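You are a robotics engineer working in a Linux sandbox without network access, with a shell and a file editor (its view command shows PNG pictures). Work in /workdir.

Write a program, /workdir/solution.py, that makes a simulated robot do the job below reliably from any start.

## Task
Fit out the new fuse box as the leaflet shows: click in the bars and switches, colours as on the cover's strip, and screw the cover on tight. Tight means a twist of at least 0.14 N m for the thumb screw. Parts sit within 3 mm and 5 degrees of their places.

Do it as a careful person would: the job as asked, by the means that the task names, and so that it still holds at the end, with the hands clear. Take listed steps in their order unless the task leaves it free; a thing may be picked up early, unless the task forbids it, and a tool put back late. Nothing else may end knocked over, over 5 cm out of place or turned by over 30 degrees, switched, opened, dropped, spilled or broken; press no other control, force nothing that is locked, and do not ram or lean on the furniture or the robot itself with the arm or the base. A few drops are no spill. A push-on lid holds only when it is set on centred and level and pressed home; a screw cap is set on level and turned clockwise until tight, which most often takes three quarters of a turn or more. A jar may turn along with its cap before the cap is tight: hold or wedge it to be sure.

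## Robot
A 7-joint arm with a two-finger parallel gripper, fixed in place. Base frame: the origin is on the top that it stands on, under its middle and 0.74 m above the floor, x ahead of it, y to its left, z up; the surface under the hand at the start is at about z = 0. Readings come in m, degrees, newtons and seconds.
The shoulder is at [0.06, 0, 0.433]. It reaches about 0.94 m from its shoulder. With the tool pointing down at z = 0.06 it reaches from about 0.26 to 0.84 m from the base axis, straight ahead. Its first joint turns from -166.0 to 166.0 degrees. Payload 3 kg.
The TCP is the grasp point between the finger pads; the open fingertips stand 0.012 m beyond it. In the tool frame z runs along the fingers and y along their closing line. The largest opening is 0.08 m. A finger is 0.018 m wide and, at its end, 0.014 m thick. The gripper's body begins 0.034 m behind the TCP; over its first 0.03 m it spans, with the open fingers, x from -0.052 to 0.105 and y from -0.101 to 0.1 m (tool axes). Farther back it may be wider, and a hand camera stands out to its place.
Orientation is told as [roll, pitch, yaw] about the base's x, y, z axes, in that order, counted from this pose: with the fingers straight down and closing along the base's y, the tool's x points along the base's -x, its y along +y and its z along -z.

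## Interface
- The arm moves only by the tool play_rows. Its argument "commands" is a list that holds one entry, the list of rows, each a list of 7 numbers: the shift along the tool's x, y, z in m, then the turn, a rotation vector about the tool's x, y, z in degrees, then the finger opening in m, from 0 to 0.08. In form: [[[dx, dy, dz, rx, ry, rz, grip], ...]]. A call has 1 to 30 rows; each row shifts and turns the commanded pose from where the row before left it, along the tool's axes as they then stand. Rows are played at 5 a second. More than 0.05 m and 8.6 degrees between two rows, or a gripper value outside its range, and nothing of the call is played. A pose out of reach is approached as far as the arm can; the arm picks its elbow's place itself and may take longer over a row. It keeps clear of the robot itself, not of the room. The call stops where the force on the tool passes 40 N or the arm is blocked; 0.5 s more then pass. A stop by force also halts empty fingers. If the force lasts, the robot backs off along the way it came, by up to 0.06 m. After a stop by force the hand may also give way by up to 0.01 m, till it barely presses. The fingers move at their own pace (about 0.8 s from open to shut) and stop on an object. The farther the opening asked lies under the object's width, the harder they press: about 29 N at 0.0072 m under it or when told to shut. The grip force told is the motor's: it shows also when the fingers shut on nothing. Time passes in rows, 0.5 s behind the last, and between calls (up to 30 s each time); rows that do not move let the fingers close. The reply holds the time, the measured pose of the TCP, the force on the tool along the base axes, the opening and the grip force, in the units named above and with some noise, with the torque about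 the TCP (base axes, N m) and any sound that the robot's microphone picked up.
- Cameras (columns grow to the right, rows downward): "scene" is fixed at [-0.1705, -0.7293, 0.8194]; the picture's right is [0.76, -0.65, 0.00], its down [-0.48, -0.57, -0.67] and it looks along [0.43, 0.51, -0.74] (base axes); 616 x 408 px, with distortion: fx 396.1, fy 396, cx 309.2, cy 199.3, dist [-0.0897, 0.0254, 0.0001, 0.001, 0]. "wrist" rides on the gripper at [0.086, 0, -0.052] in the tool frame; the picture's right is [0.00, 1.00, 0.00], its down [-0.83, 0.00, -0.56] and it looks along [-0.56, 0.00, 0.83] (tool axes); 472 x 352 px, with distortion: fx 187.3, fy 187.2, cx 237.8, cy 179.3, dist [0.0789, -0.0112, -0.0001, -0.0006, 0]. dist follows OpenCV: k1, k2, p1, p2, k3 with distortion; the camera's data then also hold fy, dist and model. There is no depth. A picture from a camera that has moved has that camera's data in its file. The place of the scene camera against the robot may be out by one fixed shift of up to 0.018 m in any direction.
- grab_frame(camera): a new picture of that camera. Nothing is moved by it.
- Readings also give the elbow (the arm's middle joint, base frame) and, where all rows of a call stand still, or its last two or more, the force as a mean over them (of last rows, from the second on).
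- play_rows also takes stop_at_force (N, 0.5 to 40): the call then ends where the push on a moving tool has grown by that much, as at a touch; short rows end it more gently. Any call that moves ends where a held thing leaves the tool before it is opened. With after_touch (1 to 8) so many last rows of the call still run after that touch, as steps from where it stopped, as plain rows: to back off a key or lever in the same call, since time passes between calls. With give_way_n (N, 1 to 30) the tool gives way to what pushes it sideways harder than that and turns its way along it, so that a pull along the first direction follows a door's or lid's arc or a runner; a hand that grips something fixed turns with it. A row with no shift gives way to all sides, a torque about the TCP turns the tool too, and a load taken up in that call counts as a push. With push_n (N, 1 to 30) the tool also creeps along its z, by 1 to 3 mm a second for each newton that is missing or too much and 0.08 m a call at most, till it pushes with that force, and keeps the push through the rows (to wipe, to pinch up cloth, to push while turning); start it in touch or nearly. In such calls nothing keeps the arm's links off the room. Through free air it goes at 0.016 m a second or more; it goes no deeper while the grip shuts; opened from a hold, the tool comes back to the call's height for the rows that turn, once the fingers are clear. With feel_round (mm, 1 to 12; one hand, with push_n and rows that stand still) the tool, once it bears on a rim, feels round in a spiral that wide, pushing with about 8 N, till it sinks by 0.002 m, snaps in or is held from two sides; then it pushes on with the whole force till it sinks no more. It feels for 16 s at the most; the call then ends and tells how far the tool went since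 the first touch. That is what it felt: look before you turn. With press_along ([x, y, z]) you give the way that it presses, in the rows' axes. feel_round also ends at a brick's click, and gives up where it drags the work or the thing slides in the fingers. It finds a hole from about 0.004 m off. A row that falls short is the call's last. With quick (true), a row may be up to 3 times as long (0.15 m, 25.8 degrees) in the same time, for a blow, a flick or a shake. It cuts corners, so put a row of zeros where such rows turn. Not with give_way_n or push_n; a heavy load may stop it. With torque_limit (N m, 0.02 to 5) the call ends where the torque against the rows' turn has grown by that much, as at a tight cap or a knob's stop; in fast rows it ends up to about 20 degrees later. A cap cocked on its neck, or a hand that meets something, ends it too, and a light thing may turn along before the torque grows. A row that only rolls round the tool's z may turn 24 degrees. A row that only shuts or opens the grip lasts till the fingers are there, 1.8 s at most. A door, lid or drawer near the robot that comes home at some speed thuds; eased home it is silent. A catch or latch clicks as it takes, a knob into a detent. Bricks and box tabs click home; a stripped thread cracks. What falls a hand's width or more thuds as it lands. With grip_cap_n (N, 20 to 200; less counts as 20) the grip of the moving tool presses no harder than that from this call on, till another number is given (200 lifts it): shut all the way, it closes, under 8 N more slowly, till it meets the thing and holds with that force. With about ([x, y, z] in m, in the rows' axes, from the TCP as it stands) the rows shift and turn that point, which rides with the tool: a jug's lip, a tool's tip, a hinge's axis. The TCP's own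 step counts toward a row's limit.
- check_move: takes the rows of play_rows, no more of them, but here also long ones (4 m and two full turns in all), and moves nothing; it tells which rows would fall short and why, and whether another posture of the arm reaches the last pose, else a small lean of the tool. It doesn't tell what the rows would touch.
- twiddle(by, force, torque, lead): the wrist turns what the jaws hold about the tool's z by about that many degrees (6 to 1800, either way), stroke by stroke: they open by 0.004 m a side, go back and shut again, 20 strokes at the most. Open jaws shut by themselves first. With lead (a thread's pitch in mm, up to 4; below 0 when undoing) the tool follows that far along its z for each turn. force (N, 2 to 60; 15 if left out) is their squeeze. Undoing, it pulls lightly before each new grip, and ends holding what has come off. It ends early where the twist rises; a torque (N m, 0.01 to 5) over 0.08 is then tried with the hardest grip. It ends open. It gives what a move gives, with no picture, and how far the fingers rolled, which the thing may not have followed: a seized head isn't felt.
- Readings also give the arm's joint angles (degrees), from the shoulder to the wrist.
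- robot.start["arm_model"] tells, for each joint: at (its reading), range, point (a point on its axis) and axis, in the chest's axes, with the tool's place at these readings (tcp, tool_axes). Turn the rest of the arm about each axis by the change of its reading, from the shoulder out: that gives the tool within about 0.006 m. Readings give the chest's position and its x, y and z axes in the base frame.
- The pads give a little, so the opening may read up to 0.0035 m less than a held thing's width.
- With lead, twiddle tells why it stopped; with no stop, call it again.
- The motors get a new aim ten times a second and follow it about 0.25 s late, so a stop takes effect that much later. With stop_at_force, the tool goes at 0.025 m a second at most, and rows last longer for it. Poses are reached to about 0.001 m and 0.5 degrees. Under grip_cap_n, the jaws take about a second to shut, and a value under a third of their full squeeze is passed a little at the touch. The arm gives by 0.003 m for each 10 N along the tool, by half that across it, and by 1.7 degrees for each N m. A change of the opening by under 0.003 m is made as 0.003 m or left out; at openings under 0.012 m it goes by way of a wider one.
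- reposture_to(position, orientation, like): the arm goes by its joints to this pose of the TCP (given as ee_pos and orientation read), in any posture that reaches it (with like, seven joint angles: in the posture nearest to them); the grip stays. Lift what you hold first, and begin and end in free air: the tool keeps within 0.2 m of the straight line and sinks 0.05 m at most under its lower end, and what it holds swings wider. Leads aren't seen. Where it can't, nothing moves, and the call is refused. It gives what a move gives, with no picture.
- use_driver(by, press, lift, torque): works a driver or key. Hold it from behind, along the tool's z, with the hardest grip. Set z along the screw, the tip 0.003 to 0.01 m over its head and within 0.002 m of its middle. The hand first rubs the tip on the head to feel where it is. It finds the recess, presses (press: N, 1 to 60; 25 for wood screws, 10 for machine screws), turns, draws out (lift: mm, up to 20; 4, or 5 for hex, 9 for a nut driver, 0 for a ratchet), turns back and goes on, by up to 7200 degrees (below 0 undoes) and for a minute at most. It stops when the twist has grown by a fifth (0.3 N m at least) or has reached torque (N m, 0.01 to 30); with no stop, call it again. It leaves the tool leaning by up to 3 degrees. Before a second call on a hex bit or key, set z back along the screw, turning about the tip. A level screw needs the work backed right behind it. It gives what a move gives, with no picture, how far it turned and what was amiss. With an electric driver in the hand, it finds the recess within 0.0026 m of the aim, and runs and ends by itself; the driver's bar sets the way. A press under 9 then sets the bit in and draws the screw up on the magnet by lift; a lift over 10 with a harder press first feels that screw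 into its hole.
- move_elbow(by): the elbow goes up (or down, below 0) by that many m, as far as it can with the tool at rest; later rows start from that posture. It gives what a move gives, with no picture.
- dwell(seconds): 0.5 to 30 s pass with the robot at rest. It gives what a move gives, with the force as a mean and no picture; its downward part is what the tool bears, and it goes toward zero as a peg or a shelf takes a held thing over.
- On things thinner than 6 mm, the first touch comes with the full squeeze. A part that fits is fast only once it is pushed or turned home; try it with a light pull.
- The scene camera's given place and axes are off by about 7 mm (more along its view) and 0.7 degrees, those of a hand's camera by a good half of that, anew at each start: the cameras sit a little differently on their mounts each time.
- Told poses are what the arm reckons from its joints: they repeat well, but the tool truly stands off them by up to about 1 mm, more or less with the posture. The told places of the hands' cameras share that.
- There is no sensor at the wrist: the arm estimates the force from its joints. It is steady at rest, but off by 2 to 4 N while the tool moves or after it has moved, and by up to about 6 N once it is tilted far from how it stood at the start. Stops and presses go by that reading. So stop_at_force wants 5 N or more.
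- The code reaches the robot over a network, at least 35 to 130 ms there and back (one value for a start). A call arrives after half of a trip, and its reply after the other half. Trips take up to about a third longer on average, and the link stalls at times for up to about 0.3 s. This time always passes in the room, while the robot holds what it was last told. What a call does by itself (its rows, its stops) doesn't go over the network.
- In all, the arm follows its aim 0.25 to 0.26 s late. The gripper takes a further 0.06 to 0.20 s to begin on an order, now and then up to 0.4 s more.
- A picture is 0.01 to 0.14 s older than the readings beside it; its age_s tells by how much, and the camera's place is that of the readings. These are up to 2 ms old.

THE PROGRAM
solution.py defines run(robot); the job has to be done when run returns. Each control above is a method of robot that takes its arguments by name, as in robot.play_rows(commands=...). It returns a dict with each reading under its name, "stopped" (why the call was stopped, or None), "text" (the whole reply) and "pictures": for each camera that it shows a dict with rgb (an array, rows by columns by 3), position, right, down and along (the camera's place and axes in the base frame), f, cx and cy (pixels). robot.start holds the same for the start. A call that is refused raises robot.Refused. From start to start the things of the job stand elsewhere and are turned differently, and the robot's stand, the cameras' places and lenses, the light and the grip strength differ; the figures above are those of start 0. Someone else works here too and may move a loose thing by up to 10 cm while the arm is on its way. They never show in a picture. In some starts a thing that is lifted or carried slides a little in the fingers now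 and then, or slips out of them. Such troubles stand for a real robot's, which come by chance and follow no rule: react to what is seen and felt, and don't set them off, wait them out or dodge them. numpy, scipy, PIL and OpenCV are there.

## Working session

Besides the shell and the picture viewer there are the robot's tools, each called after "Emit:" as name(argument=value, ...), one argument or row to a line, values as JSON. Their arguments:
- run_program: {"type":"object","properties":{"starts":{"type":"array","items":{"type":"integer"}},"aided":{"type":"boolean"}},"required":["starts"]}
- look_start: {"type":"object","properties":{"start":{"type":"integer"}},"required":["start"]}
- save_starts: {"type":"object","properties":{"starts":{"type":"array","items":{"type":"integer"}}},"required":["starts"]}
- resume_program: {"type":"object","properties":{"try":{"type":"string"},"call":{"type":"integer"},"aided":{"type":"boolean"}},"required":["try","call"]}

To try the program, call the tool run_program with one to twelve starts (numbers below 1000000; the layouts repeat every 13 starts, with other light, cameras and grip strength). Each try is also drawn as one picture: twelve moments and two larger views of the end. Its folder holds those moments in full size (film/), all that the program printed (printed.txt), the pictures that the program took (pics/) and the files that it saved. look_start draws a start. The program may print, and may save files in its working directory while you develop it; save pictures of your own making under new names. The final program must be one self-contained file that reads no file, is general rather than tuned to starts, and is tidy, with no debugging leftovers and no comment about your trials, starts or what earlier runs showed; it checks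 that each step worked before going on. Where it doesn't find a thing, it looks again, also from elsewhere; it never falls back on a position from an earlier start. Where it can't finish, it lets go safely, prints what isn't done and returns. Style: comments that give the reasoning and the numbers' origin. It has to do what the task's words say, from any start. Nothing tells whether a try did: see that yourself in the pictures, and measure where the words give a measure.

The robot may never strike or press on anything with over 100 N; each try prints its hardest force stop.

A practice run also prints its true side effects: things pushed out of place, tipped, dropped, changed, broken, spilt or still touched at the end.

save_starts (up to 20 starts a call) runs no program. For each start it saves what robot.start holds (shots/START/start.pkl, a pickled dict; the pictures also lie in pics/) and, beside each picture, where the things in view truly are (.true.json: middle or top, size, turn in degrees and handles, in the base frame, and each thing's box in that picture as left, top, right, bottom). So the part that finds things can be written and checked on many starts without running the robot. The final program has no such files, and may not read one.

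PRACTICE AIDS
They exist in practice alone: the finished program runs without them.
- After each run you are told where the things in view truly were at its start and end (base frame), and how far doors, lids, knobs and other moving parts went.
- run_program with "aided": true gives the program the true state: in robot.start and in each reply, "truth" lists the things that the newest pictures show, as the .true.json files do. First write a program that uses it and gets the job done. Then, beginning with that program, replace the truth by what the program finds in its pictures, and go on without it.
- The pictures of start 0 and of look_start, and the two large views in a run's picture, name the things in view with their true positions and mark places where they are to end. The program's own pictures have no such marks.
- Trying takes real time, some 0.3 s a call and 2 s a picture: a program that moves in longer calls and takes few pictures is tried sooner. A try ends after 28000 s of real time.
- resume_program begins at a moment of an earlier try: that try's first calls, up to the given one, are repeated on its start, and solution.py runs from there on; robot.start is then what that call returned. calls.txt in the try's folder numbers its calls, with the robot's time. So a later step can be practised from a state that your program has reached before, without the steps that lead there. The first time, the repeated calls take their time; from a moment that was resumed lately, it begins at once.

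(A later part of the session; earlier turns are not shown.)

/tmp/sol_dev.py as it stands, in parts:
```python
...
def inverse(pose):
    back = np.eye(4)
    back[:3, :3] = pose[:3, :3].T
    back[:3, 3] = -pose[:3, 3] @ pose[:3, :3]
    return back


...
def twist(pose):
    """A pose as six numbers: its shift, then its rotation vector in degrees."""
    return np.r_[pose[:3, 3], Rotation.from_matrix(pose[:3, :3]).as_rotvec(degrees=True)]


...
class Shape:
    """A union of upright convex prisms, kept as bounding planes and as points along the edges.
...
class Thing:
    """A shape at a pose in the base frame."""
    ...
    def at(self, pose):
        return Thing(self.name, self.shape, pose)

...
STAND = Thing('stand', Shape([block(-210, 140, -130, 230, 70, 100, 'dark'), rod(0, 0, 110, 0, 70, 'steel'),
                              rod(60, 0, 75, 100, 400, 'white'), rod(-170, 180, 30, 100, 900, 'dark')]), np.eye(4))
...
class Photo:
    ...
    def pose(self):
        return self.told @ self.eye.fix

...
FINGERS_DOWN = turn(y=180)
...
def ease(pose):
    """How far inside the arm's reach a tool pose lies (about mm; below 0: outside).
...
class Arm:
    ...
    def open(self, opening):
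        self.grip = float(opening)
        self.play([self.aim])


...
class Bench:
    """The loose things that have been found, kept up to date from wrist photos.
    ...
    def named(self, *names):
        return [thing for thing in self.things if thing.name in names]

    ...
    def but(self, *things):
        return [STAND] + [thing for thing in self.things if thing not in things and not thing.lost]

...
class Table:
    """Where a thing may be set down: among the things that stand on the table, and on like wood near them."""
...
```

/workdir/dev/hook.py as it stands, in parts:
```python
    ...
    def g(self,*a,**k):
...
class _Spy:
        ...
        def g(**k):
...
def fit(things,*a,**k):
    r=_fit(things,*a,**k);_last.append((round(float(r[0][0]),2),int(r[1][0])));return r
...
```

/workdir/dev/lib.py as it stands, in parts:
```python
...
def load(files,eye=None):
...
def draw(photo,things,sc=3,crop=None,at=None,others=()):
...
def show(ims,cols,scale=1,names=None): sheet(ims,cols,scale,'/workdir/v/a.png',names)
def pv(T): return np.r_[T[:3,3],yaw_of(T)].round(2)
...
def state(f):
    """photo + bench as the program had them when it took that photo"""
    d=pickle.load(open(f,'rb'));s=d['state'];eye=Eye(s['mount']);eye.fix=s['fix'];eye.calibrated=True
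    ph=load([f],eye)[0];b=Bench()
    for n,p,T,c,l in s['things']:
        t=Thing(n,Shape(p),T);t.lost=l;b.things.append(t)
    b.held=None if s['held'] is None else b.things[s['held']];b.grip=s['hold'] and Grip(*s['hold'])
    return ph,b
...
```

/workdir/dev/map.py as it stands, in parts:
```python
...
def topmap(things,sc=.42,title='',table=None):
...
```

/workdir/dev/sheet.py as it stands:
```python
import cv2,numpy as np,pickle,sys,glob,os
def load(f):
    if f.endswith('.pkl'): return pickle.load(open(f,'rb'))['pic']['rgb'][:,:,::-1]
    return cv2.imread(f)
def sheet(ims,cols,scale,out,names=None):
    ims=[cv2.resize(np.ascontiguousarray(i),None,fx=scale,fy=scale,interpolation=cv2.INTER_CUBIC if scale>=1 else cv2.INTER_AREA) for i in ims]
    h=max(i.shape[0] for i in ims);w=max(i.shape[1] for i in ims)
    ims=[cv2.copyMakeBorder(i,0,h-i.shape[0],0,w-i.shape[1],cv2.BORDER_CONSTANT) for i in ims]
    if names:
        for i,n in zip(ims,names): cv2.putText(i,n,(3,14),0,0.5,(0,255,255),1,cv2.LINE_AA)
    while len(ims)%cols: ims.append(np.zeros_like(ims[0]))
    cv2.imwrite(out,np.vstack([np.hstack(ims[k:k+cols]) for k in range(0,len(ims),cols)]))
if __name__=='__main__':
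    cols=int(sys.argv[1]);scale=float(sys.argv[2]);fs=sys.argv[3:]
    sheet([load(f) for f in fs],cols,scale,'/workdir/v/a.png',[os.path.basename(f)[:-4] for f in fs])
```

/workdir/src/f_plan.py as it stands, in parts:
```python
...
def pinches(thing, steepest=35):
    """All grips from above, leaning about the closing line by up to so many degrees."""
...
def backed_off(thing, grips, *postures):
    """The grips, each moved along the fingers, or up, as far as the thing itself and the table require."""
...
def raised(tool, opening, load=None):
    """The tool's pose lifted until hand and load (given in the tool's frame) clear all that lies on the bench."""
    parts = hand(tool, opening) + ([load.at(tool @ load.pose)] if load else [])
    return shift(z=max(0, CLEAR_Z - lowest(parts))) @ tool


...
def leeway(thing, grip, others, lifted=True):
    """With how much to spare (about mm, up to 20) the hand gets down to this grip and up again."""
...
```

```bash
cd /workdir && cat dev/lib.py; cat dev/hook.py 2>/dev/null; cat dev/t12.py; cat dev/t16.py
```

```text
"""offline helpers: exec the sources, load saved photos and truth"""
import glob,pickle,json,sys,time,os
_src=''.join(open(f).read() for f in sorted(glob.glob('/workdir/src/[a-z]_*.py')))
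open('/tmp/sol_dev.py','w').write(_src)
exec(compile(_src,'/tmp/sol_dev.py','exec'))
np.set_printoptions(precision=2,suppress=True,linewidth=170)
MOUNT=np.eye(4);MOUNT[:3,:3]=Rotation.from_matrix(np.array([[0,1,0],[-.827,0,-.5622],[-.5622,0,.827]]).T).as_matrix();MOUNT[:3,3]=86.5,0,-52
def load(files,eye=None):
    out=[]
    for f in files:
        d=pickle.load(open(f,'rb'))
        if 'pose' not in d:
            d['pose']=shift(*np.array(d['ee'])*1000);d['pose'][:3,:3]=Rotation.from_euler('xyz',d['ori'],degrees=True).as_matrix();d['pose']=d['pose']@FINGERS_DOWN;d['width']*=1000
        if eye is None: eye=Eye(inverse(d['pose'])@camera_pose(d['pic']))
        p=Photo(d['pic'],eye,d['width']);p.name=f.split('/')[-1][:-4];p.d=d;out.append(p)
    return out
def truth(n):
    out=[]
    for t in json.load(open(f'/workdir/shots/{n%13}/pics/000_scene.true.json'))['things']:
        T=upright(t['centre'][0]*1000,t['centre'][1]*1000,t['yaw']);nm=t['name']
        if nm=='back box': out.append(Thing('box',box_shape(),T))
        elif nm=='front cover': out.append(Thing('cover',cover_shape(),T))
        elif nm=='busbar': out.append(Thing(nm,busbar_shape(),T))
        elif nm.endswith(' bar'): out.append(Thing(nm,bar_shape(BAR_SEATS[nm][3]),T))
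        elif nm=='thumb screw':
            if not any(o.name==RACK for o in out): out+= [Thing(RACK,rack_shape(),T@shift(25)),Thing(SCREW,screw_shape(),T@shift(0,0,8)),Thing(SCREW,screw_shape(),T@shift(50,0,8))]
        elif nm=='screw rack': pass
        else:
            c={'mains':'red','trip':'purple'}.get(nm.split()[0],nm.split()[0])
            out.append(MODELS[WIDE if c in('red','purple') else NARROW].at(T));out[-1].colour=c
    return out
def draw(photo,things,sc=3,crop=None,at=None,others=()):
    im=cv2.resize(np.ascontiguousarray((photo.image[:,:,::-1]*215).clip(0,255).astype(np.uint8)),None,fx=sc,fy=sc,interpolation=cv2.INTER_CUBIC)
    for t in things:
        o=Outline(photo,t,[x for x in (*things,*others) if x is not t],spacing=2)
        if not len(o.points): continue
        o.match(2);uv=photo.project(carry(t.pose,o.points))
        for q,s,f,off in zip((uv+.5)*sc-.5,o.strong,o.found,o.offsets):
            cv2.circle(im,(int(q[0]*8),int(q[1]*8)),7,((0,255,0) if f and abs(off)<1 else (0,0,255)) if s else (255,200,0),-1,cv2.LINE_AA,3)
    if crop:
        c=photo.project(things[0].middle if at is None else np.array(at,float))*sc; im=cv2.getRectSubPix(im,(crop,crop) if np.isscalar(crop) else crop,(float(c[0]),float(c[1])))
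    return im
from sheet import sheet
def show(ims,cols,scale=1,names=None): sheet(ims,cols,scale,'/workdir/v/a.png',names)
def pv(T): return np.r_[T[:3,3],yaw_of(T)].round(2)
def edge_report(thing,photos,others=(),least=12,thr=.25):
    sh=thing.shape;eid=np.cumsum(np.r_[0,np.diff(sh.ranks)!=1]);key={tuple(p.round(3))+tuple(t.round(2)):e for p,t,e in zip(sh.points,sh.tangents,eid)}
    rows={};bias=[]
    for ph in photos:
        o=Outline(ph,thing,others,spacing=2)
        if not len(o.points): continue
        o.match(3);m,a,_=o.equations()
        for i in np.nonzero(o.weights>.15)[0]:
            rows.setdefault(key[tuple(o.points[i].round(3))+tuple(o.tangents[i].round(2))],[]).append((*a[i,:3],m[i],o.strong[i]))
            if o.strong[i]: bias.append(m[i]*np.sign(o.change[i].sum()))
    print('bias toward dark px',np.median(bias).round(3))
    for e,r in rows.items():
        r=np.array(r)
        if len(r)<least: continue
        d=np.zeros(3)
        for _ in range(8):
            w=1/(1+((r[:,3]+r[:,:3]@d)/.3)**2);d=-np.linalg.solve(r[:,:3].T@(r[:,:3]*w[:,None])+np.eye(3)*.3,r[:,:3].T@(w*r[:,3]))
        P=sh.points[eid==e]
        if np.linalg.norm(d)>thr: print(P.mean(0),'t',sh.tangents[eid==e][0].round(0),'n',len(r),'S' if r[:,4].mean()>.5 else '-','move',d,'fit',w.mean().round(2))
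def state(f):
    """photo + bench as the program had them when it took that photo"""
    d=pickle.load(open(f,'rb'));s=d['state'];eye=Eye(s['mount']);eye.fix=s['fix'];eye.calibrated=True
    ph=load([f],eye)[0];b=Bench()
    for n,p,T,c,l in s['things']:
        t=Thing(n,Shape(p),T);t.lost=l;b.things.append(t)
    b.held=None if s['held'] is None else b.things[s['held']];b.grip=s['hold'] and Grip(*s['hold'])
    return ph,b
def shapefit(build,par,obs,sig=1.0,radii=(4,3,3,2,2,2)):
    """obs: [thing, photos, others, slack(6, own axes)]; par: dict"""
    names=list(par);p0=np.array([par[k] for k in names],float);p=p0.copy();n=len(p);homes=[o[0].pose for o in obs];st=np.zeros((len(obs),6))
    for rad in radii:
        sh=build(**dict(zip(names,p)));D=[]
        for k in range(n):
            q=p.copy();q[k]+=1e-4;s2=build(**dict(zip(names,q)))
            if len(s2.points)!=len(sh.points): q[k]-=2e-4;s2=build(**dict(zip(names,q)))
            D.append((s2.points-sh.points)/(q[k]-p[k]))
        D=np.stack(D,-1);key={tuple(a.round(4))+tuple(t.round(2)):i for i,(a,t) in enumerate(zip(sh.points,sh.tangents))}
        rows=[];W=[];M=[];hit=[]
        for j,(t,phs,oth,slack) in enumerate(obs):
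            t.shape=sh;h=[]
            for ph in phs:
                o=Outline(ph,t,oth,spacing=2)
                if not len(o.points): continue
                o.match(rad);m,a,_=o.equations();idx=[key[tuple(a_.round(4))+tuple(t_.round(2))] for a_,t_ in zip(o.points,o.tangents)]
                R=np.zeros((len(m),n+6*len(obs)));R[:,:n]=np.einsum('ij,ijk->ik',a[:,:3],D[idx]);R[:,n+6*j:n+6*j+6]=a
                rows.append(R);W.append(o.weights);M.append(m);h+=list((o.found&(abs(o.offsets)<1))[o.strong])
            hit.append(np.mean(h) if h else 0)
        R=np.concatenate(rows);W=np.concatenate(W);M=np.concatenate(M);K=np.r_[np.full(n,1/sig**2),np.concatenate([1/np.array(o[3],float)**2 for o in obs])];x0=np.r_[p-p0,st.ravel()];d=np.zeros(len(K))
        for _ in range(5):
            w=W/(1+((M+R@d)/max(.4,rad/4))**2);A=R.T@(R*w[:,None])+np.diag(K);d=-np.linalg.solve(A,R.T@(w*M)+K*x0)
        p+=d[:n];st+=d[n:].reshape(-1,6)
        for o,hm,s in zip(obs,homes,st): o[0].pose=hm@untwist(s)
    sd=np.sqrt(np.diag(np.linalg.inv(A)));shapefit.p=p
    print(' '.join(f'{k}={v:.2f}({s:.2f})' for k,v,s in zip(names,p,sd)));print('hit',np.round(hit,2));return st

# ================= development hook =================
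import pickle,time,traceback,sys
np.set_printoptions(precision=1,suppress=True,linewidth=200)
_LOG=open('log.txt','w');_D=[0];_X=[0];_N=[0];_P=[0];_J=[None];_T0=time.process_time()
def log(*a): print(f'{_N[0]:4d} '+' '*_D[0],*a,file=_LOG,flush=True)
def _f(x):
    if isinstance(x,Thing): return f'{x.name}@{twist(x.pose).round(1)}'
    if isinstance(x,np.ndarray): return str(twist(x).round(1)) if x.shape==(4,4) else str(x.round(1))
    if isinstance(x,(list,tuple)): return '['+','.join(_f(v) for v in x[:3])+']'
    if isinstance(x,float): return f'{x:.2f}'
    return '' if callable(x) or hasattr(x,'__next__') or isinstance(x,(Photo,dict)) else str(x)
def _wrap(cls,name,after=None):
    f=getattr(cls,name)
    def g(self,*a,**k):
        log(name,*map(_f,a));_D[0]+=1
        try:
            r=f(self,*a,**k)
            if after: after(self,r,*a)
            return r
        except Trouble as t:
            if not hasattr(t,'told'): t.told=1;log('TROUBLE',t)
            raise
        finally: _D[0]-=1
    setattr(cls,name,g)
def _state(job):
    return dict(things=[(t.name,t.shape.prisms,t.pose,t.colours,t.lost) for t in job.bench.things],wanted=job.bench.wanted,fix=job.eye.fix,mount=job.eye.mount,
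      table=job.table and (job.table.grid,job.table.mask),slots=job.slots,done=job.done,call=_N[0],aim=job.arm.aim,pose=job.arm.pose,grip=job.arm.grip,
      held=job.held and job.bench.things.index(job.held),hold=job.grip and tuple(job.grip))
def _restore(job,s):
    job.bench.things=[]
    for n,p,T,c,l in s['things']:
        t=Thing(n,Shape(p),T);t.colours,t.lost=c,l;job.bench.things.append(t)
    job.bench.wanted=s['wanted'];job.eye.fix=s['fix'];job.eye.mount=s['mount'];job.eye.calibrated=True;job.slots=s['slots'];job.done=s['done']
    job.table=Table.__new__(Table);job.table.grid,job.table.mask=s['table'];job.arm.grip=s['grip']
    job.held=None if s['held'] is None else job.bench.things[s['held']];job.grip=s['hold'] and Grip(*s['hold'])
class _Spy:
    def __init__(s,r): s.r=r;s.start=r.start;s.Refused=r.Refused
    def __getattr__(s,n):
        def g(**k):
            r=getattr(s.r,n)(**k);_N[0]+=1
            o={a:b for a,b in k.items() if a not in('commands','press_along')}
            if n=='grab_frame':
                _P[0]+=1
                if _J[0].table: pickle.dump(dict(pic=dict(r['pictures']['wrist']),pose=_J[0].arm.pose,width=_J[0].arm.width,state={**_state(_J[0]),'table':None,'things':[(*t[:3],[],t[4]) for t in _state(_J[0])['things']]}),open(f'p{_N[0]:04d}.pkl','wb'))
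                else: pickle.dump(dict(pic=dict(r['pictures']['wrist']),pose=_J[0].arm.pose,width=_J[0].arm.width),open(f'p{_N[0]:04d}.pkl','wb'))
                log('photo')
            elif n=='check_move':
                if 'fall short' in r['text']: log('CHECK',r['text'][:260].replace('\n',' '))
            elif o or r['stopped'] or r.get('heard') or n!='play_rows':
                log('>',n[:7],o,np.array(r['ee_pos'])*1000,'F',r['ft_force'],'w',round(r['width']*1000,1),'STOP '+str(r['stopped'])[:110] if r['stopped'] else '','HEARD '+str(r['heard']) if r.get('heard') else '',' | '.join(l for l in r['text'].split('\n') if not l.startswith(('clock','ee_pos','ft_force','width','joint ang','elbow','chest','heard','stopped','grasp_f'))) if n=='twiddle' or 'feel_round' in k or 'torque_limit' in k else '')
            return r
        return g
def _things(job,*_):
    log('fix',_f(job.eye.fix),'cpu',round(time.process_time()-_T0))
    for t in job.bench.things: log(_f(t),min(('blue','black','green','yellow','orange','red','purple'),key=lambda c:hue_cost(t.colours,c)) if t.colours else '')
_wrap(Job,'survey',_things)
for _n in 'complete set_aside drag put_down make_way fit_bar fit_switch fit_cover bring fit_screw'.split():
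    if hasattr(Job,_n): _wrap(Job,_n)
_wrap(Job,'find_again',lambda j,r,t:log('found',_f(t)))
_wrap(Job,'read_cover',lambda j,r:log(j.slots and [s[0] for s in j.slots]))
_wrap(Job,'place_box',lambda j,r:log('merit',round(box_merit(j.bench.box.pose,j.bench.tall)),_f(j.bench.box)))
_wrap(Job,'grasp',lambda j,r,*a:log('NO REACH') if not r else log('grip',_f(j.grip.pose@FINGERS_DOWN),'w',round(j.arm.width,1),'q',j.arm.reply['joint angles']))
_wrap(Job,'push_home',lambda j,r,*a:log('clicked' if r else 'NO CLICK',_f(inverse(j.bench.box.pose)@j.held.pose)))
_fit=fit;_last=[]
def fit(things,*a,**k):
    r=_fit(things,*a,**k);_last.append((round(float(r[0][0]),2),int(r[1][0])));return r
_refresh=Bench.refresh
def _r(self,t,ph):
    T=t.pose;_last.clear();r=_refresh(self,t,ph);d=apart(T,t.pose)
    if r is False or d[0]>2 or d[1]>2 or t.name=='box': log('refresh',t.name,r,_last,'moved',twist(inverse(T)@t.pose).round(1))
    return r
Bench.refresh=_r
_mh=Job.measure_hold
def _m(self,ph):
    T=self.grip.pose;_last.clear();_mh(self,ph);log('hold',_last,_f(self.grip.pose@FINGERS_DOWN))
Job.measure_hold=_m
_play=Arm.play
def _p(self,poses,**o):
    r=_play(self,poses,**o)
    if not r and not self.reply['stopped'] and 'push_n' not in o: log('SHORT',_f(poses[-1]),_f(self.pose),self.reply['joint angles'],self.reply['text'][:200].replace('\n',' '))
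    return r
Arm.play=_p
_persist=Job.persist;_K=[0]
def _ps(self,action,*a):
    _K[0]+=1;pickle.dump(_state(self),open(f's{_K[0]:02d}.pkl','wb'));log('=== step',_K[0],'clock',self.arm.reply['clock'],'cpu',round(time.process_time()-_T0))
    if _K[0]>STOP_AFTER: raise Trouble('dev stop')
    if _K[0]>=SKIP_TO: _persist(self,action,*a)
Job.persist=_ps
_init=Job.__init__
def _i(self,robot):
    _init(self,robot);_J[0]=self
    if STATE: s=pickle.loads(STATE);_restore(self,s);_N[0]=s['call']+_X[0]
Job.__init__=_i
_run=run
def run(robot):
    spy=_Spy(robot)
    if STATE:
        Job.survey=lambda s:None
        if 'wrist' not in robot.start.get('pictures',{}): spy.start={**robot.start,'pictures':robot.grab_frame(camera='wrist')['pictures']};_X[0]=1
    try: _run(spy)
    except Exception: log(traceback.format_exc());print(traceback.format_exc()[-600:])
    log('END photos',_P[0],'cpu',round(time.process_time()-_T0),'clock',_J[0].arm.reply['clock'])
import lib;from lib import *
from map import topmap
for n in map(int,sys.argv[1:]):
    b=Bench();b.things=truth(n)+[MODELS['leaflet'].at(np.load(f'leaf{n}.npy'))];t0=time.time()
    table=Table(b.things,load(sorted(glob.glob(f'/workdir/runs/010_start{13+min(n,11)}/*[0-9].pkl'))))
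    box=b.box;small=b.named(*BAR_SEATS,NARROW,WIDE,'cover');m=box_merit(box.pose,b.tall)
    print(n,'merit',round(m),end=' ')
    if m<15:
        legs,met=next(slides(box,lambda p:box_merit(p,b.tall),b.but(box,*small),small,table))
        path=sweep(box,legs);new=path[-1].pose
        print([l.round() for l in legs],'merit',round(box_merit(new,b.tall)),pv(new).round(),[t.name for t in met],round(time.time()-t0),[pv(next(drag_grips(s,l,b.but(box,*met))).pose).round() for s,l in zip((box,path[3]),legs)])
        for t in met:
            t0=time.time()
            if t.name=='cover':
                def merit(p):
                    c=t.at(p)
                    return -99 if room([c],path,13)<12 else max([s for s,_ in direct_grips(c,new@shift(z=RIM),b.but(t,box,*small),b.tall)]+[-50])
                rest=b.named(*BAR_SEATS,NARROW,WIDE)
                l2,m2=next(slides(t,merit,b.but(t,*rest),rest,table));t.pose=sweep(t,l2)[-1].pose;print('    cover',[l.round() for l in l2],[x.name for x in m2],merit(t.pose),round(time.time()-t0))
            else:
                for p in free_spots(t,b.but(t)+path,table,yaw_of(new)):
                    if any(s>12 for s,_ in direct_grips(p,new@bar_seat('earth bar'),b.but(t)+path[-1:],b.tall)): t.pose=p.pose;print('    ',t.name,pv(p.pose).round(),round(time.time()-t0));break
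                else: print('    no spot',t.name)
        box.pose=new
    print(flush=True)
    cv2.imwrite(f'/tmp/m{n}.png',topmap([STAND]+b.things,.33,str(n),table))
from lib import *
s=pickle.load(open('/workdir/runs/012_start11/s04.pkl','rb'));tb=Table.__new__(Table);tb.grid,tb.mask=s['table']
ph,b=state('/workdir/runs/012_start11/p0089.pkl')
for nm,tum,seat in (('earth bar',turn(x=90),bar_seat('earth bar')),('busbar',turn(x=90),bar_seat('busbar')),(NARROW,turn(y=90),shift(z=30)),(NARROW,turn(x=90),shift(z=30)),(WIDE,turn(y=-90),shift(z=30))):
  t=b.named(nm)[0];old=t.pose
  for yaw in (-14,76,166,256):
    t.pose=upright(170,420,yaw)@resting(t,tum).pose;t0=time.time();o=[]
    for k in range(4):
        w=next(carries(t,b.box.pose@seat,[o for o in b.but(t) if o.name!='earth bar'],(),tb,b.tall),None)
        if not w: o.append('FAIL');break
        o.append(f"{w[1].pose[2,:3].round()} lean {np.hypot(*to_polar(t.pose@w[0][0].pose)[3:5]):.0f}/{np.hypot(*to_polar(w[1].pose@w[0][0].pose)[3:5]):.0f} tcp {w[0][0].pose[:3,3].round()}");t.pose=w[1].pose
        if t.pose[2,2]>.9: break
    print(nm,yaw,f'{time.time()-t0:.1f}s',*o)
  t.pose=old
```

```bash
cd /workdir && ls runs/013_start11/*.pkl | grep '/s' ; dev/lg 015_start12 150 | tail -75
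```

```text
runs/013_start11/s01.pkl
runs/013_start11/s02.pkl
runs/013_start11/s03.pkl
runs/013_start11/s04.pkl
runs/013_start11/s05.pkl
runs/013_start11/s06.pkl
runs/013_start11/s07.pkl
runs/013_start11/s08.pkl
 94 > {'saf': 9} [198.9 415.3 23 ] F [0.2, 0.2, 2.1] w 28.4 
 95 grip [0.1 -0.1 23 0.2 0.2 -179.8] w 11.2 q [64.0, 42.1, 0.9, 136.9, -35.2, 1.1, -99.1]
 95 bring [-60 60 17.5 0 0 0 ] 0 8
 98 hold [(0.91, 91), (0.94, 90), (0.68, 98), (0.89, 82), (0.73, 98)] [0.2 0.3 23.4 0.2 0.2 -179.7]
 98 refresh box True [(0.94, 365)] moved [-0.1 0.2 0 0 0 0.1]
 100 > {'saf': 9} [281.2 303.6 49.1] F [0.1, 0.1, 0.5] w 11.2 
 101 hold [(0.91, 95), (0.88, 92), (0.58, 105), (0.67, 89), (0.84, 99)] [0.1 0.5 23.3 0.4 1.4 -179.8]
 101 refresh box True [(0.87, 76)] moved [0.2 0.4 0 0 0 -0.1]
 106 push_home [8,18,28]
 107 > {'push_n': 8, 'feel_round': 3} [281.7 305.1 45.8] F [-0.1, -1.3, -0.2] w 11.2 STOP the force on the tool passed its limit at 40 N (the readings
 108 > {'push_n': 18} [281.8 305.2 45.6] F [-2.6, -6.4, 19.3] w 11.2 
 109 > {'push_n': 28} [281.8 305.1 45.5] F [-2.9, -6.4, 25.8] w 11.2 
 110 > {'push_n': 2} [281.2 304.8 45.5] F [0.3, -1.6, 1.6] w 11.2 
 110 NO CLICK [-59.8 60.3 22.2 -0.1 0.1 0 ]
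 110 bring [-60 60 17.5 0 0 0 ] 0 8
 113 hold [(0.95, 92), (0.94, 88), (0.74, 96), (0.87, 83), (0.78, 102)] [0.2 0.4 23 0.4 0.5 -179.8]
 113 refresh box True [(0.93, 364)] moved [-0.1 -0.4 0 0 0 0.1]
 115 > {'saf': 9} [281.3 304.4 48.5] F [0.0, 0.5, 1.0] w 11.2 
 116 hold [(0.85, 96), (0.86, 94), (0.52, 107), (0.69, 88), (0.77, 100)] [0.2 0.5 22.9 0.5 1.3 -179.8]
 116 refresh box True [(0.94, 83)] moved [0.2 0.2 0 0 0 -0.1]
 118 push_home [8,18,28]
 119 > {'push_n': 8, 'feel_round': 3} [280.7 302.7 40.2] F [0.2, 0.5, 0.8] w 11.2 STOP it sank and bears again, or is held from two sides orientation:
 120 > {'push_n': 2} [280.7 302.7 40.2] F [-0.1, 0.1, 0.5] w 11.2 
 120 clicked [-60.5 58.3 17.2 -0.5 -0.2 0.3]
 121 > {} [280.2 302.9 40.5] F [0.5, -1.6, -0.4] w 13.9 STOP the force on the tool passed its limit at 40 N (the readings are from after the stop); th
 122 === step 5 clock 247.4 cpu 103
 123 fit_bar busbar
 123 grasp busbar@[336.3 425.8 0 0 0 -14.5] 
 123 NO REACH
 123 make_way busbar@[336.3 425.8 0 0 0 -14.5] [328.7 212.6 17.6 0 0 3.5]
 123 set_aside busbar@[336.3 425.8 0 0 0 -14.5] [328.7 212.6 17.6 0 0 3.5] []
 123 TROUBLE there is no way to move the busbar to a free spot
 124 fit_bar busbar
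 124 grasp busbar@[336.3 425.8 0 0 0 -14.5] 
 124 NO REACH
 124 make_way busbar@[336.3 425.8 0 0 0 -14.5] [328.7 212.6 17.6 0 0 3.5]
 124 set_aside busbar@[336.3 425.8 0 0 0 -14.5] [328.7 212.6 17.6 0 0 3.5] []
 124 TROUBLE there is no way to move the busbar to a free spot
 125 fit_bar busbar
 125 grasp busbar@[336.3 425.8 0 0 0 -14.5] 
 125 NO REACH
 125 make_way busbar@[336.3 425.8 0 0 0 -14.5] [328.7 212.6 17.6 0 0 3.5]
 125 set_aside busbar@[336.3 425.8 0 0 0 -14.5] [328.7 212.6 17.6 0 0 3.5] []
 125 TROUBLE there is no way to move the busbar to a free spot
 126 fit_bar busbar
 126 grasp busbar@[336.3 425.8 0 0 0 -14.5] 
 126 NO REACH
 126 make_way busbar@[336.3 425.8 0 0 0 -14.5] [328.7 212.6 17.6 0 0 3.5]
 126 set_aside busbar@[336.3 425.8 0 0 0 -14.5] [328.7 212.6 17.6 0 0 3.5] []
 126 TROUBLE there is no way to move the busbar to a free spot
 127 fit_bar busbar
 127 grasp busbar@[336.3 425.8 0 0 0 -14.5] 
 127 NO REACH
 127 make_way busbar@[336.3 425.8 0 0 0 -14.5] [328.7 212.6 17.6 0 0 3.5]
 127 set_aside busbar@[336.3 425.8 0 0 0 -14.5] [328.7 212.6 17.6 0 0 3.5] []
 127 TROUBLE there is no way to move the busbar to a free spot
 128 fit_bar busbar
 128 grasp busbar@[336.3 425.8 0 0 0 -14.5] 
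 128 NO REACH
 128 make_way busbar@[336.3 425.8 0 0 0 -14.5] [328.7 212.6 17.6 0 0 3.5]
 128 set_aside busbar@[336.3 425.8 0 0 0 -14.5] [328.7 212.6 17.6 0 0 3.5] []
 128 TROUBLE there is no way to move the busbar to a free spot
 129 fit_bar busbar
 129 grasp busbar@[336.3 425.8 0 0 0 -14.5] 
 129 NO REACH
 129 make_way busbar@[336.3 425.8 0 0 0 -14.5] [328.7 212.6 17.6 0 0 3.5]
 129 set_aside busbar@[336.3 425.8 0 0 0 -14.5] [328.7 212.6 17.6 0 0 3.5] []
 129 TROUBLE there is no way to move the busbar to a free spot
 130 fit_bar busbar
 130 grasp busbar@[336.3 425.8 0 0 0 -14.5] 
 130 NO REACH
 130 make_way busbar@[336.3 425.8 0 0 0 -14.5] [328.7 212.6 17.6 0 0 3.5]
 130 set_aside busbar@[336.3 425.8 0 0 0 -14.5] [328.7 212.6 17.6 0 0 3.5] []
 130 TROUBLE there is no way to move the busbar to a free spot
 131 END photos 29 cpu 105 clock 256.1
```

```bash
cd /workdir && cat dev/map.py; cat >> dev/lib.py <<'EOF'
def sstate(f):
    s=pickle.load(open(f,'rb'));tb=Table.__new__(Table);tb.grid,tb.mask=s['table'];b=Bench()
    for n,p,T,c,l in s['things']:
        t=Thing(n,Shape(p),T);t.lost=l;t.colours=c;b.things.append(t)
    return b,tb
EOF
cat > dev/t17.py <<'EOF'
from lib import *
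from map import topmap
ims=[]
for f,nm in (('015_start2/s03','neutral bar'),('015_start12/s05','busbar')):
    b,tb=sstate(f'/workdir/runs/{f}.pkl');t=b.named(nm)[0];o=b.but(t)
    ims.append(topmap([STAND]+b.things,.5,f,tb))
    print(f,pv(t.pose))
    P=pinches(t,52);print(len(P));B=list(backed_off(t,P,t.at(np.eye(4))));print(len(B))
    r=sorted([(round(leeway(t,g,o),1),round(ease(t.pose@g.pose)),round(ease(raised(t.pose@g.pose,g.opening,t.at(inverse(g.pose))))),tuple(twist(g.pose@FINGERS_DOWN).round())) for g in B],reverse=True)
    for x in r[:8]: print(x)
show(ims,2)
EOF
cd dev && python t17.py
```

```text
import lib;from lib import *
def topmap(things,sc=.42,title='',table=None):
    W=int(1100*sc);H=int(1500*sc)
    im=np.full((W,H,3),90,np.uint8)
    def px(p): return np.c_[(800-p[:,1])*sc,(950-p[:,0])*sc]
    if table is not None:
        for q in px(table.grid[table.mask>0]): cv2.circle(im,(int(q[0]),int(q[1])),2,(50,70,110),-1)
    items=[(carry(t.pose,c),t,p[3]) for t in things for c,p in zip(t.shape.corners,t.shape.prisms)]
    for pts,t,tone in sorted(items,key=lambda i:i[0][:,2].max()):
        if tone=='paint' and hasattr(t,'colour'): tone=t.colour
        h=cv2.convexHull(np.round(px(pts)*8).astype(np.int32));cv2.fillConvexPoly(im,h,tuple(int(255*c) for c in TONES[tone][::-1]),cv2.LINE_AA,3)
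    for r in (220,785): cv2.circle(im,(int(800*sc),int(890*sc)),int(r*sc),(0,255,255),1,cv2.LINE_AA)
    cv2.putText(im,title,(3,14),0,0.5,(0,255,255),1,cv2.LINE_AA)
    return im
if __name__=='__main__':
    show([topmap([STAND]+truth(n),.33,str(n)) for n in (0,1,2,3,4,5,6,7,8,9,10,11)],3)
015_start2/s03 [ 869.65  226.45    0.   -134.73]
168
118
(-6.3, -6, 53, (np.float64(31.0), np.float64(0.0), np.float64(18.0), np.float64(-31.0), np.float64(0.0), np.float64(-177.0)))
(-6.8, 9, 72, (np.float64(31.0), np.float64(0.0), np.float64(17.0), np.float64(-39.0), np.float64(0.0), np.float64(-176.0)))
(-24.1, -24, 31, (np.float64(30.0), np.float64(0.0), np.float64(18.0), np.float64(-23.0), np.float64(0.0), np.float64(-178.0)))
(np.float64(-29.3), -29, -29, (np.float64(-0.0), np.float64(-0.0), np.float64(18.0), np.float64(0.0), np.float64(40.0), np.float64(0.0)))
(np.float64(-29.6), -30, -30, (np.float64(5.0), np.float64(0.0), np.float64(17.0), np.float64(0.0), np.float64(35.0), np.float64(0.0)))
(np.float64(-29.6), -30, -30, (np.float64(4.0), np.float64(0.0), np.float64(17.0), np.float64(0.0), np.float64(30.0), np.float64(0.0)))
(np.float64(-29.9), -30, -30, (np.float64(8.0), np.float64(0.0), np.float64(18.0), np.float64(0.0), np.float64(45.0), np.float64(0.0)))
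(np.float64(-31.2), -31, -31, (np.float64(28.0), np.float64(-0.0), np.float64(21.0), np.float64(0.0), np.float64(50.0), np.float64(0.0)))
015_start12/s05 [336.31 425.79  -0.   -14.54]
126
76
(0.6, 78, 78, (np.float64(53.0), np.float64(0.0), np.float64(18.0), np.float64(0.0), np.float64(-5.0), np.float64(0.0)))
(0.2, 162, 162, (np.float64(55.0), np.float64(0.0), np.float64(18.0), np.float64(-8.0), np.float64(0.0), np.float64(-180.0)))
(-1.1, 78, 78, (np.float64(54.0), np.float64(0.0), np.float64(14.0), np.float64(0.0), np.float64(-0.0), np.float64(0.0)))
(-2.4, 78, 78, (np.float64(55.0), np.float64(0.0), np.float64(18.0), np.float64(0.0), np.float64(5.0), np.float64(0.0)))
(-4.0, 78, 78, (np.float64(53.0), np.float64(0.0), np.float64(18.0), np.float64(0.0), np.float64(-10.0), np.float64(0.0)))
(-5.4, 162, 162, (np.float64(54.0), np.float64(0.0), np.float64(14.0), np.float64(-0.0), np.float64(-0.0), np.float64(-180.0)))
(-5.4, 77, 77, (np.float64(51.0), np.float64(0.0), np.float64(22.0), np.float64(0.0), np.float64(-15.0), np.float64(0.0)))
(-6.4, 186, 186, (np.float64(-57.0), np.float64(0.0), np.float64(18.0), np.float64(31.0), np.float64(-0.0), np.float64(-177.0)))
```

View /workdir/v/a.png

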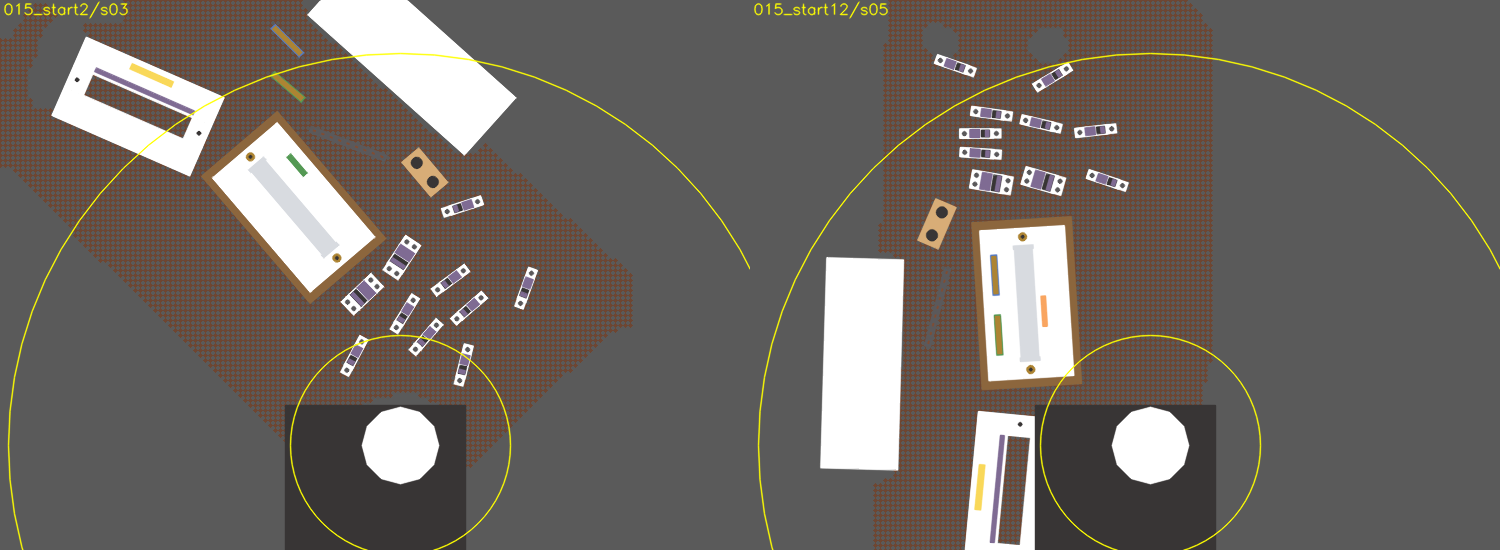

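```bash
cd /workdir && for r in 011_start11 012_start11 013_start11 015_start12; do echo $r; dev/lg $r 120 | grep -i 'click\|STOP the force on the tool passed'; done; dev/lg 015_start12 150 | sed -n 1,45p | cut -c1-140
```

```text
011_start11
 68 clicked [60.4 60.6 16.4 0 -0.1 -0.1]
 92 NO CLICK [-59.9 59.9 23.2 -0.2 -0.2 0.2]
 101 NO CLICK [-59.3 59.8 23.3 0.1 0 0.1]
 110 NO CLICK [-61.3 60.4 20.6 0.1 0.1 0.1]
 119 NO CLICK [-61 60.6 20.7 -0.1 0.3 0.1]
 128 NO CLICK [-60.5 60 20.6 0.2 0.2 -0.1]
 128 TROUBLE the earth bar does not click in
 157 NO CLICK [-59.6 60.3 17.6 0 -0.1 -0.1]
 162 clicked [-59.4 60.2 14.2 0 -0.2 0 ]
012_start11
 83 clicked [60.2 59.5 17.3 -0.8 0.3 -0.5]
013_start11
 160 clicked [-60.2 59.3 17.4 -1.1 0.4 0.6]
 183 clicked [-17.6 -33.5 19.2 -0.4 0.1 -0.2]
 211 clicked [90.5 0 28.6 -0.1 -0.3 0.3]
 256 clicked [54.3 0 30.2 0 -0.2 0.1]
015_start12
 86 clicked [61.3 60 17.4 0.1 -1.4 -0.1]
 107 > {'push_n': 8, 'feel_round': 3} [281.7 305.1 45.8] F [-0.1, -1.3, -0.2] w 11.2 STOP the force on the tool passed i
 110 NO CLICK [-59.8 60.3 22.2 -0.1 0.1 0 ]
 120 clicked [-60.5 58.3 17.2 -0.5 -0.2 0.3]
 121 > {} [280.2 302.9 40.5] F [0.5, -1.6, -0.4] w 13.9 STOP the force on the tool passed its limit at 40 N (the reading
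 0 survey
 30 complete [,,]
 42 fix [-1.5 1.8 3.7 -0.3 0.8 0 ] cpu 100
 42 box@[344.4 247.6 0 0 0 3.6] 
 42 cover@[-29.7 273.1 0 0 0 -5.5] 
 42 leaflet@[221.1 498.4 0 60 -0.9 -1.5] 
 42 wide switch@[586.1 318 0 0 0 -9.9] purple
 42 busbar@[336.1 425.6 0 0 0 -14.8] 
 42 breaker@[589.9 86.4 0 0 0 -18.5] blue
 42 breaker@[819.5 390 0 0 0 -19.2] blue
 42 neutral bar@[33 426.4 0 0 0 9.3] 
 42 breaker@[703 218.7 0 0 0 -13.3] green
 42 breaker@[689.7 109.4 0 0 0 6.5] black
 42 wide switch@[588.8 214.1 0 0 0 -16 ] red
 42 earth bar@[198.7 415.2 0 0 0 18.6] 
 42 breaker@[796.7 195.6 0 0 0 31.3] blue
 42 screw rack@[503.3 427.1 0 0 0 156.6] 
 42 thumb screw@[526.3 417.2 8 0 0 156.6] 
 42 thumb screw@[480.4 437 8 0 0 156.6] 
 42 breaker@[723.5 317.8 0 0 0 -7.9] orange
 42 breaker@[644.3 339.6 0 0 0 -3.7] yellow
 42 breaker@[683.9 340.2 0 0 0 0.2] black
 42 === step 1 clock 114.5 cpu 100
 43 read_cover
 49 ['green', 'orange', 'blue', 'yellow', 'black', 'blue', 'blue', 'black', 'purple', 'red']
 49 === step 2 clock 125.8 cpu 100
 50 place_box
 50 merit 25 box@[344.4 247.6 0 0 0 3.6]
 50 === step 3 clock 126.7 cpu 100
 51 fit_bar neutral bar
 51 grasp neutral bar@[33 426.4 0 0 0 9.3] 
 51 NO REACH
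 51 make_way neutral bar@[33 426.4 0 0 0 9.3] [400.5 311.2 17.5 0 0 3.6]
 51 set_aside neutral bar@[33 426.4 0 0 0 9.3] [400.5 311.2 17.5 0 0 3.6] []
 51 grasp neutral bar@[33 426.4 0 0 0 9.3] [[[0 -0.3 37 -124.7 124.7 5.4],74,80],[[0 -0.7 36.9 -122 122 10.7],74,80]] 
 54 refresh box None [(0.0, 0)] moved [0 0 0 0 0 0.]
 56 > {'saf': 9} [32.9 425.8 35.8] F [0.4, 0.6, 1.8] w 79.9 
 57 grip [-0.4 -0.3 35.8 4.2 -4 90 ] w 73.3 q [92.2, 39.8, 1.5, 144.3, 1.8, -9.2, -8.2]
 57 put_down neutral bar@[33 426.4 0 0 0 63.6]
 60 hold [(0.85, 137), (0.86, 138), (0.87, 138), (0.86, 137), (0.26, 125)] [0.6 0.4 39.5 3.9 -3.9 90.1]
 62 > {'saf': 9} [32 427.1 39.2] F [-0.3, -0.3, 0.1] w 72.9 STOP touch
 65 fit_bar neutral bar
 65 grasp neutral bar@[33 426.4 0 0 0 63.6] 
 68 refresh box None [(0.0, 0)] moved [0 0 0 0 0 0.]
 70 > {'saf': 9} [32.8 427.7 22 ] F [-1.2, -0.7, 0.8] w 28.1 
```

```bash
cd /workdir && ls runs/015_start12 | grep -v '^p0\|^s0' ; sed -n 105,123p runs/015_start12/calls.txt | cut -c1-420; grep -n 'passed its' runs/015_start12/log.txt | cut -c1-700
```

```text
calls.txt
film
film.png
log.txt
pics
printed.txt
solution.py
105 219.9 s play_rows
106 220.7 s play_rows
107 221.8 s play_rows
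108 223.9 s play_rows
109 226.1 s play_rows
110 227.2 s play_rows
111 227.2 s check_move
112 229.2 s play_rows
113 229.2 s grab_frame
114 230.3 s play_rows
115 235.0 s play_rows
116 235.1 s grab_frame
117 236.2 s play_rows
118 236.9 s play_rows
119 243.9 s play_rows
120 245.1 s play_rows
121 246.0 s play_rows
122 247.4 s play_rows
123 248.1 s play_rows
103: 107    > play_ro {'push_n': 8, 'feel_round': 3} [281.7 305.1  45.8] F [-0.1, -1.3, -0.2] w 11.2 STOP stopped in row 3: the force on the tool passed its limit at 40 N (the readings are from after the stop); the c  orientation: [-0.8, 0.2, -176.3] | mean force: [-0.22, -2.05, 4.25] | ft_torque: [0.12, -0.01, 0.01] | joints allow a turn about the tool's z of: [310.0, -140.0] | stops so far: 1, the hardest at 40 N
120: 121   > play_ro {} [280.2 302.9  40.5] F [0.5, -1.6, -0.4] w 13.9 STOP stopped in row 1: the force on the tool passed its limit at 40 N (the readings are from after the stop); the c  
```

```bash
cd /workdir/dev && cat > t18.py <<'EOF'
from lib import *
ims=[]
for n in (101,116):
    ph,b=state(f'/workdir/runs/015_start12/p{n:04d}.pkl')
    ims.append(draw(ph,[b.held,b.box],3,(700,600),others=b.but(b.held,b.box)))
show(ims,2)
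EOF
python t18.py
```

```text
(no output)
```

View /workdir/v/a.png

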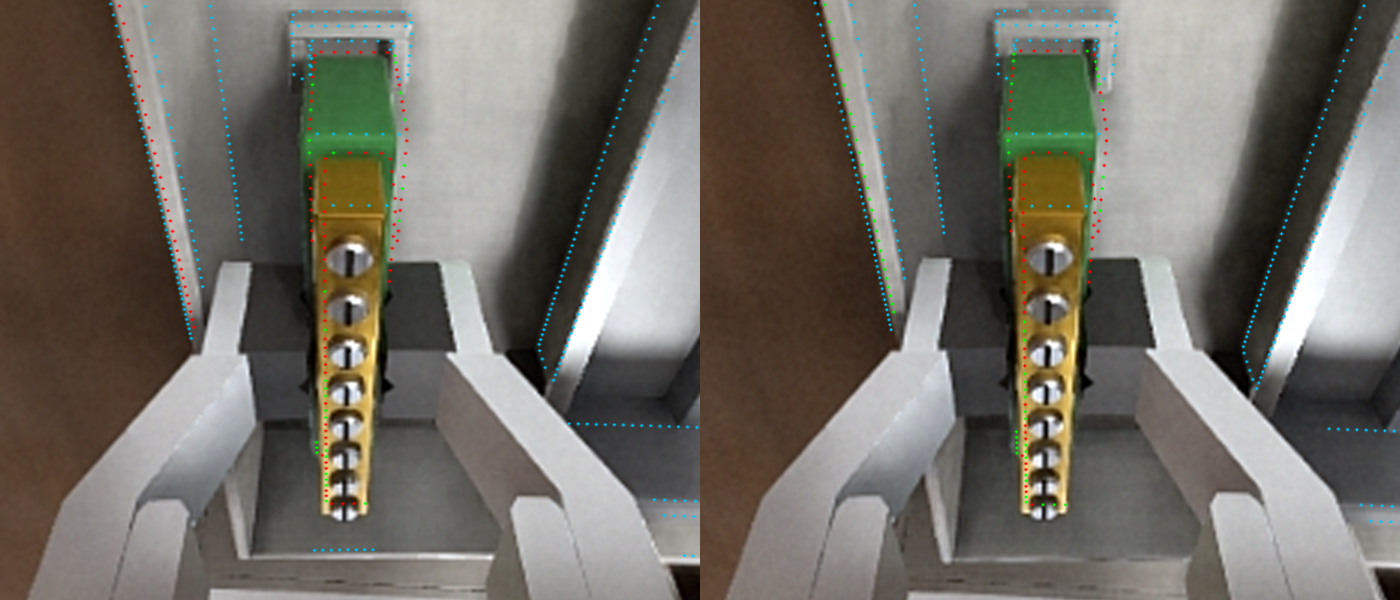

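```bash
cd /workdir/dev && cat > t18.py <<'EOF'
from lib import *
ims=[]
for n in (98,101,113,116):
    ph,b=state(f'/workdir/runs/015_start12/p{n:04d}.pkl')
    print(n,twist(inverse(ph.d['pose'])@ph.tool),ph.d['pic'].get('age_s'),twist(inverse(b.held.pose)@ph.d['pose']@FINGERS_DOWN), twist(b.grip.pose@FINGERS_DOWN))
    t=b.held;T=t.pose
    for sl in ((1.5,1,2.5,1,2,1),(1.5,3,2.5,3,2,3)):
        t.pose=T;r=fit([t],[ph],b.but(t),sl,(8,5,3,2,2),frame=ph.tool);print('   ',r,twist(inverse(t.pose)@ph.tool@FINGERS_DOWN))
    if n in (101,116): ims.append(draw(ph,[b.held,b.box],3,(700,600),others=b.but(b.held,b.box)))
show(ims,2)
EOF
python t18.py
```

```text
98 [-0.55 -0.95  0.31 -0.    0.04 -0.06] 0.046 [   0.15   -0.08   23.      0.16    0.16 -179.81] [   0.15   -0.08   23.      0.16    0.16 -179.81]
    (array([0.91]), array([91.])) [   0.14    0.36   23.39    0.14    0.36 -179.8 ]
    (array([0.91]), array([91.])) [   0.14    0.35   23.4     0.12    0.32 -179.77]
101 [-0.53 -1.17 -0.37  0.03  0.05 -0.06] 0.037 [   0.19    0.33   23.45    0.17    0.19 -179.73] [   0.19    0.33   23.45    0.17    0.19 -179.73]
    (array([0.92]), array([95.])) [   0.03    0.51   23.17    0.4     1.89 -179.87]
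    (array([0.92]), array([95.])) [  -0.      0.52   23.15    0.36    2.31 -179.91]
113 [-0.43 -0.88 -0.01 -0.03  0.02 -0.04] 0.022 [   0.12    0.47   23.25    0.45    1.43 -179.8 ] [   0.12    0.47   23.25    0.45    1.43 -179.8 ]
    (array([0.91]), array([92.])) [   0.16    0.45   22.94    0.34    0.62 -179.9 ]
    (array([0.92]), array([93.])) [   0.13    0.42   22.91    0.3     0.16 -179.79]
116 [-0.47 -1.1  -0.16  0.03 -0.04 -0.04] 0.042 [   0.2     0.43   22.97    0.38    0.48 -179.84] [   0.2     0.43   22.97    0.38    0.48 -179.84]
    (array([0.88]), array([95.])) [   0.15    0.52   22.85    0.45    1.73 -179.87]
    (array([0.89]), array([95.])) [   0.16    0.52   22.87    0.46    1.94 -179.89]
```

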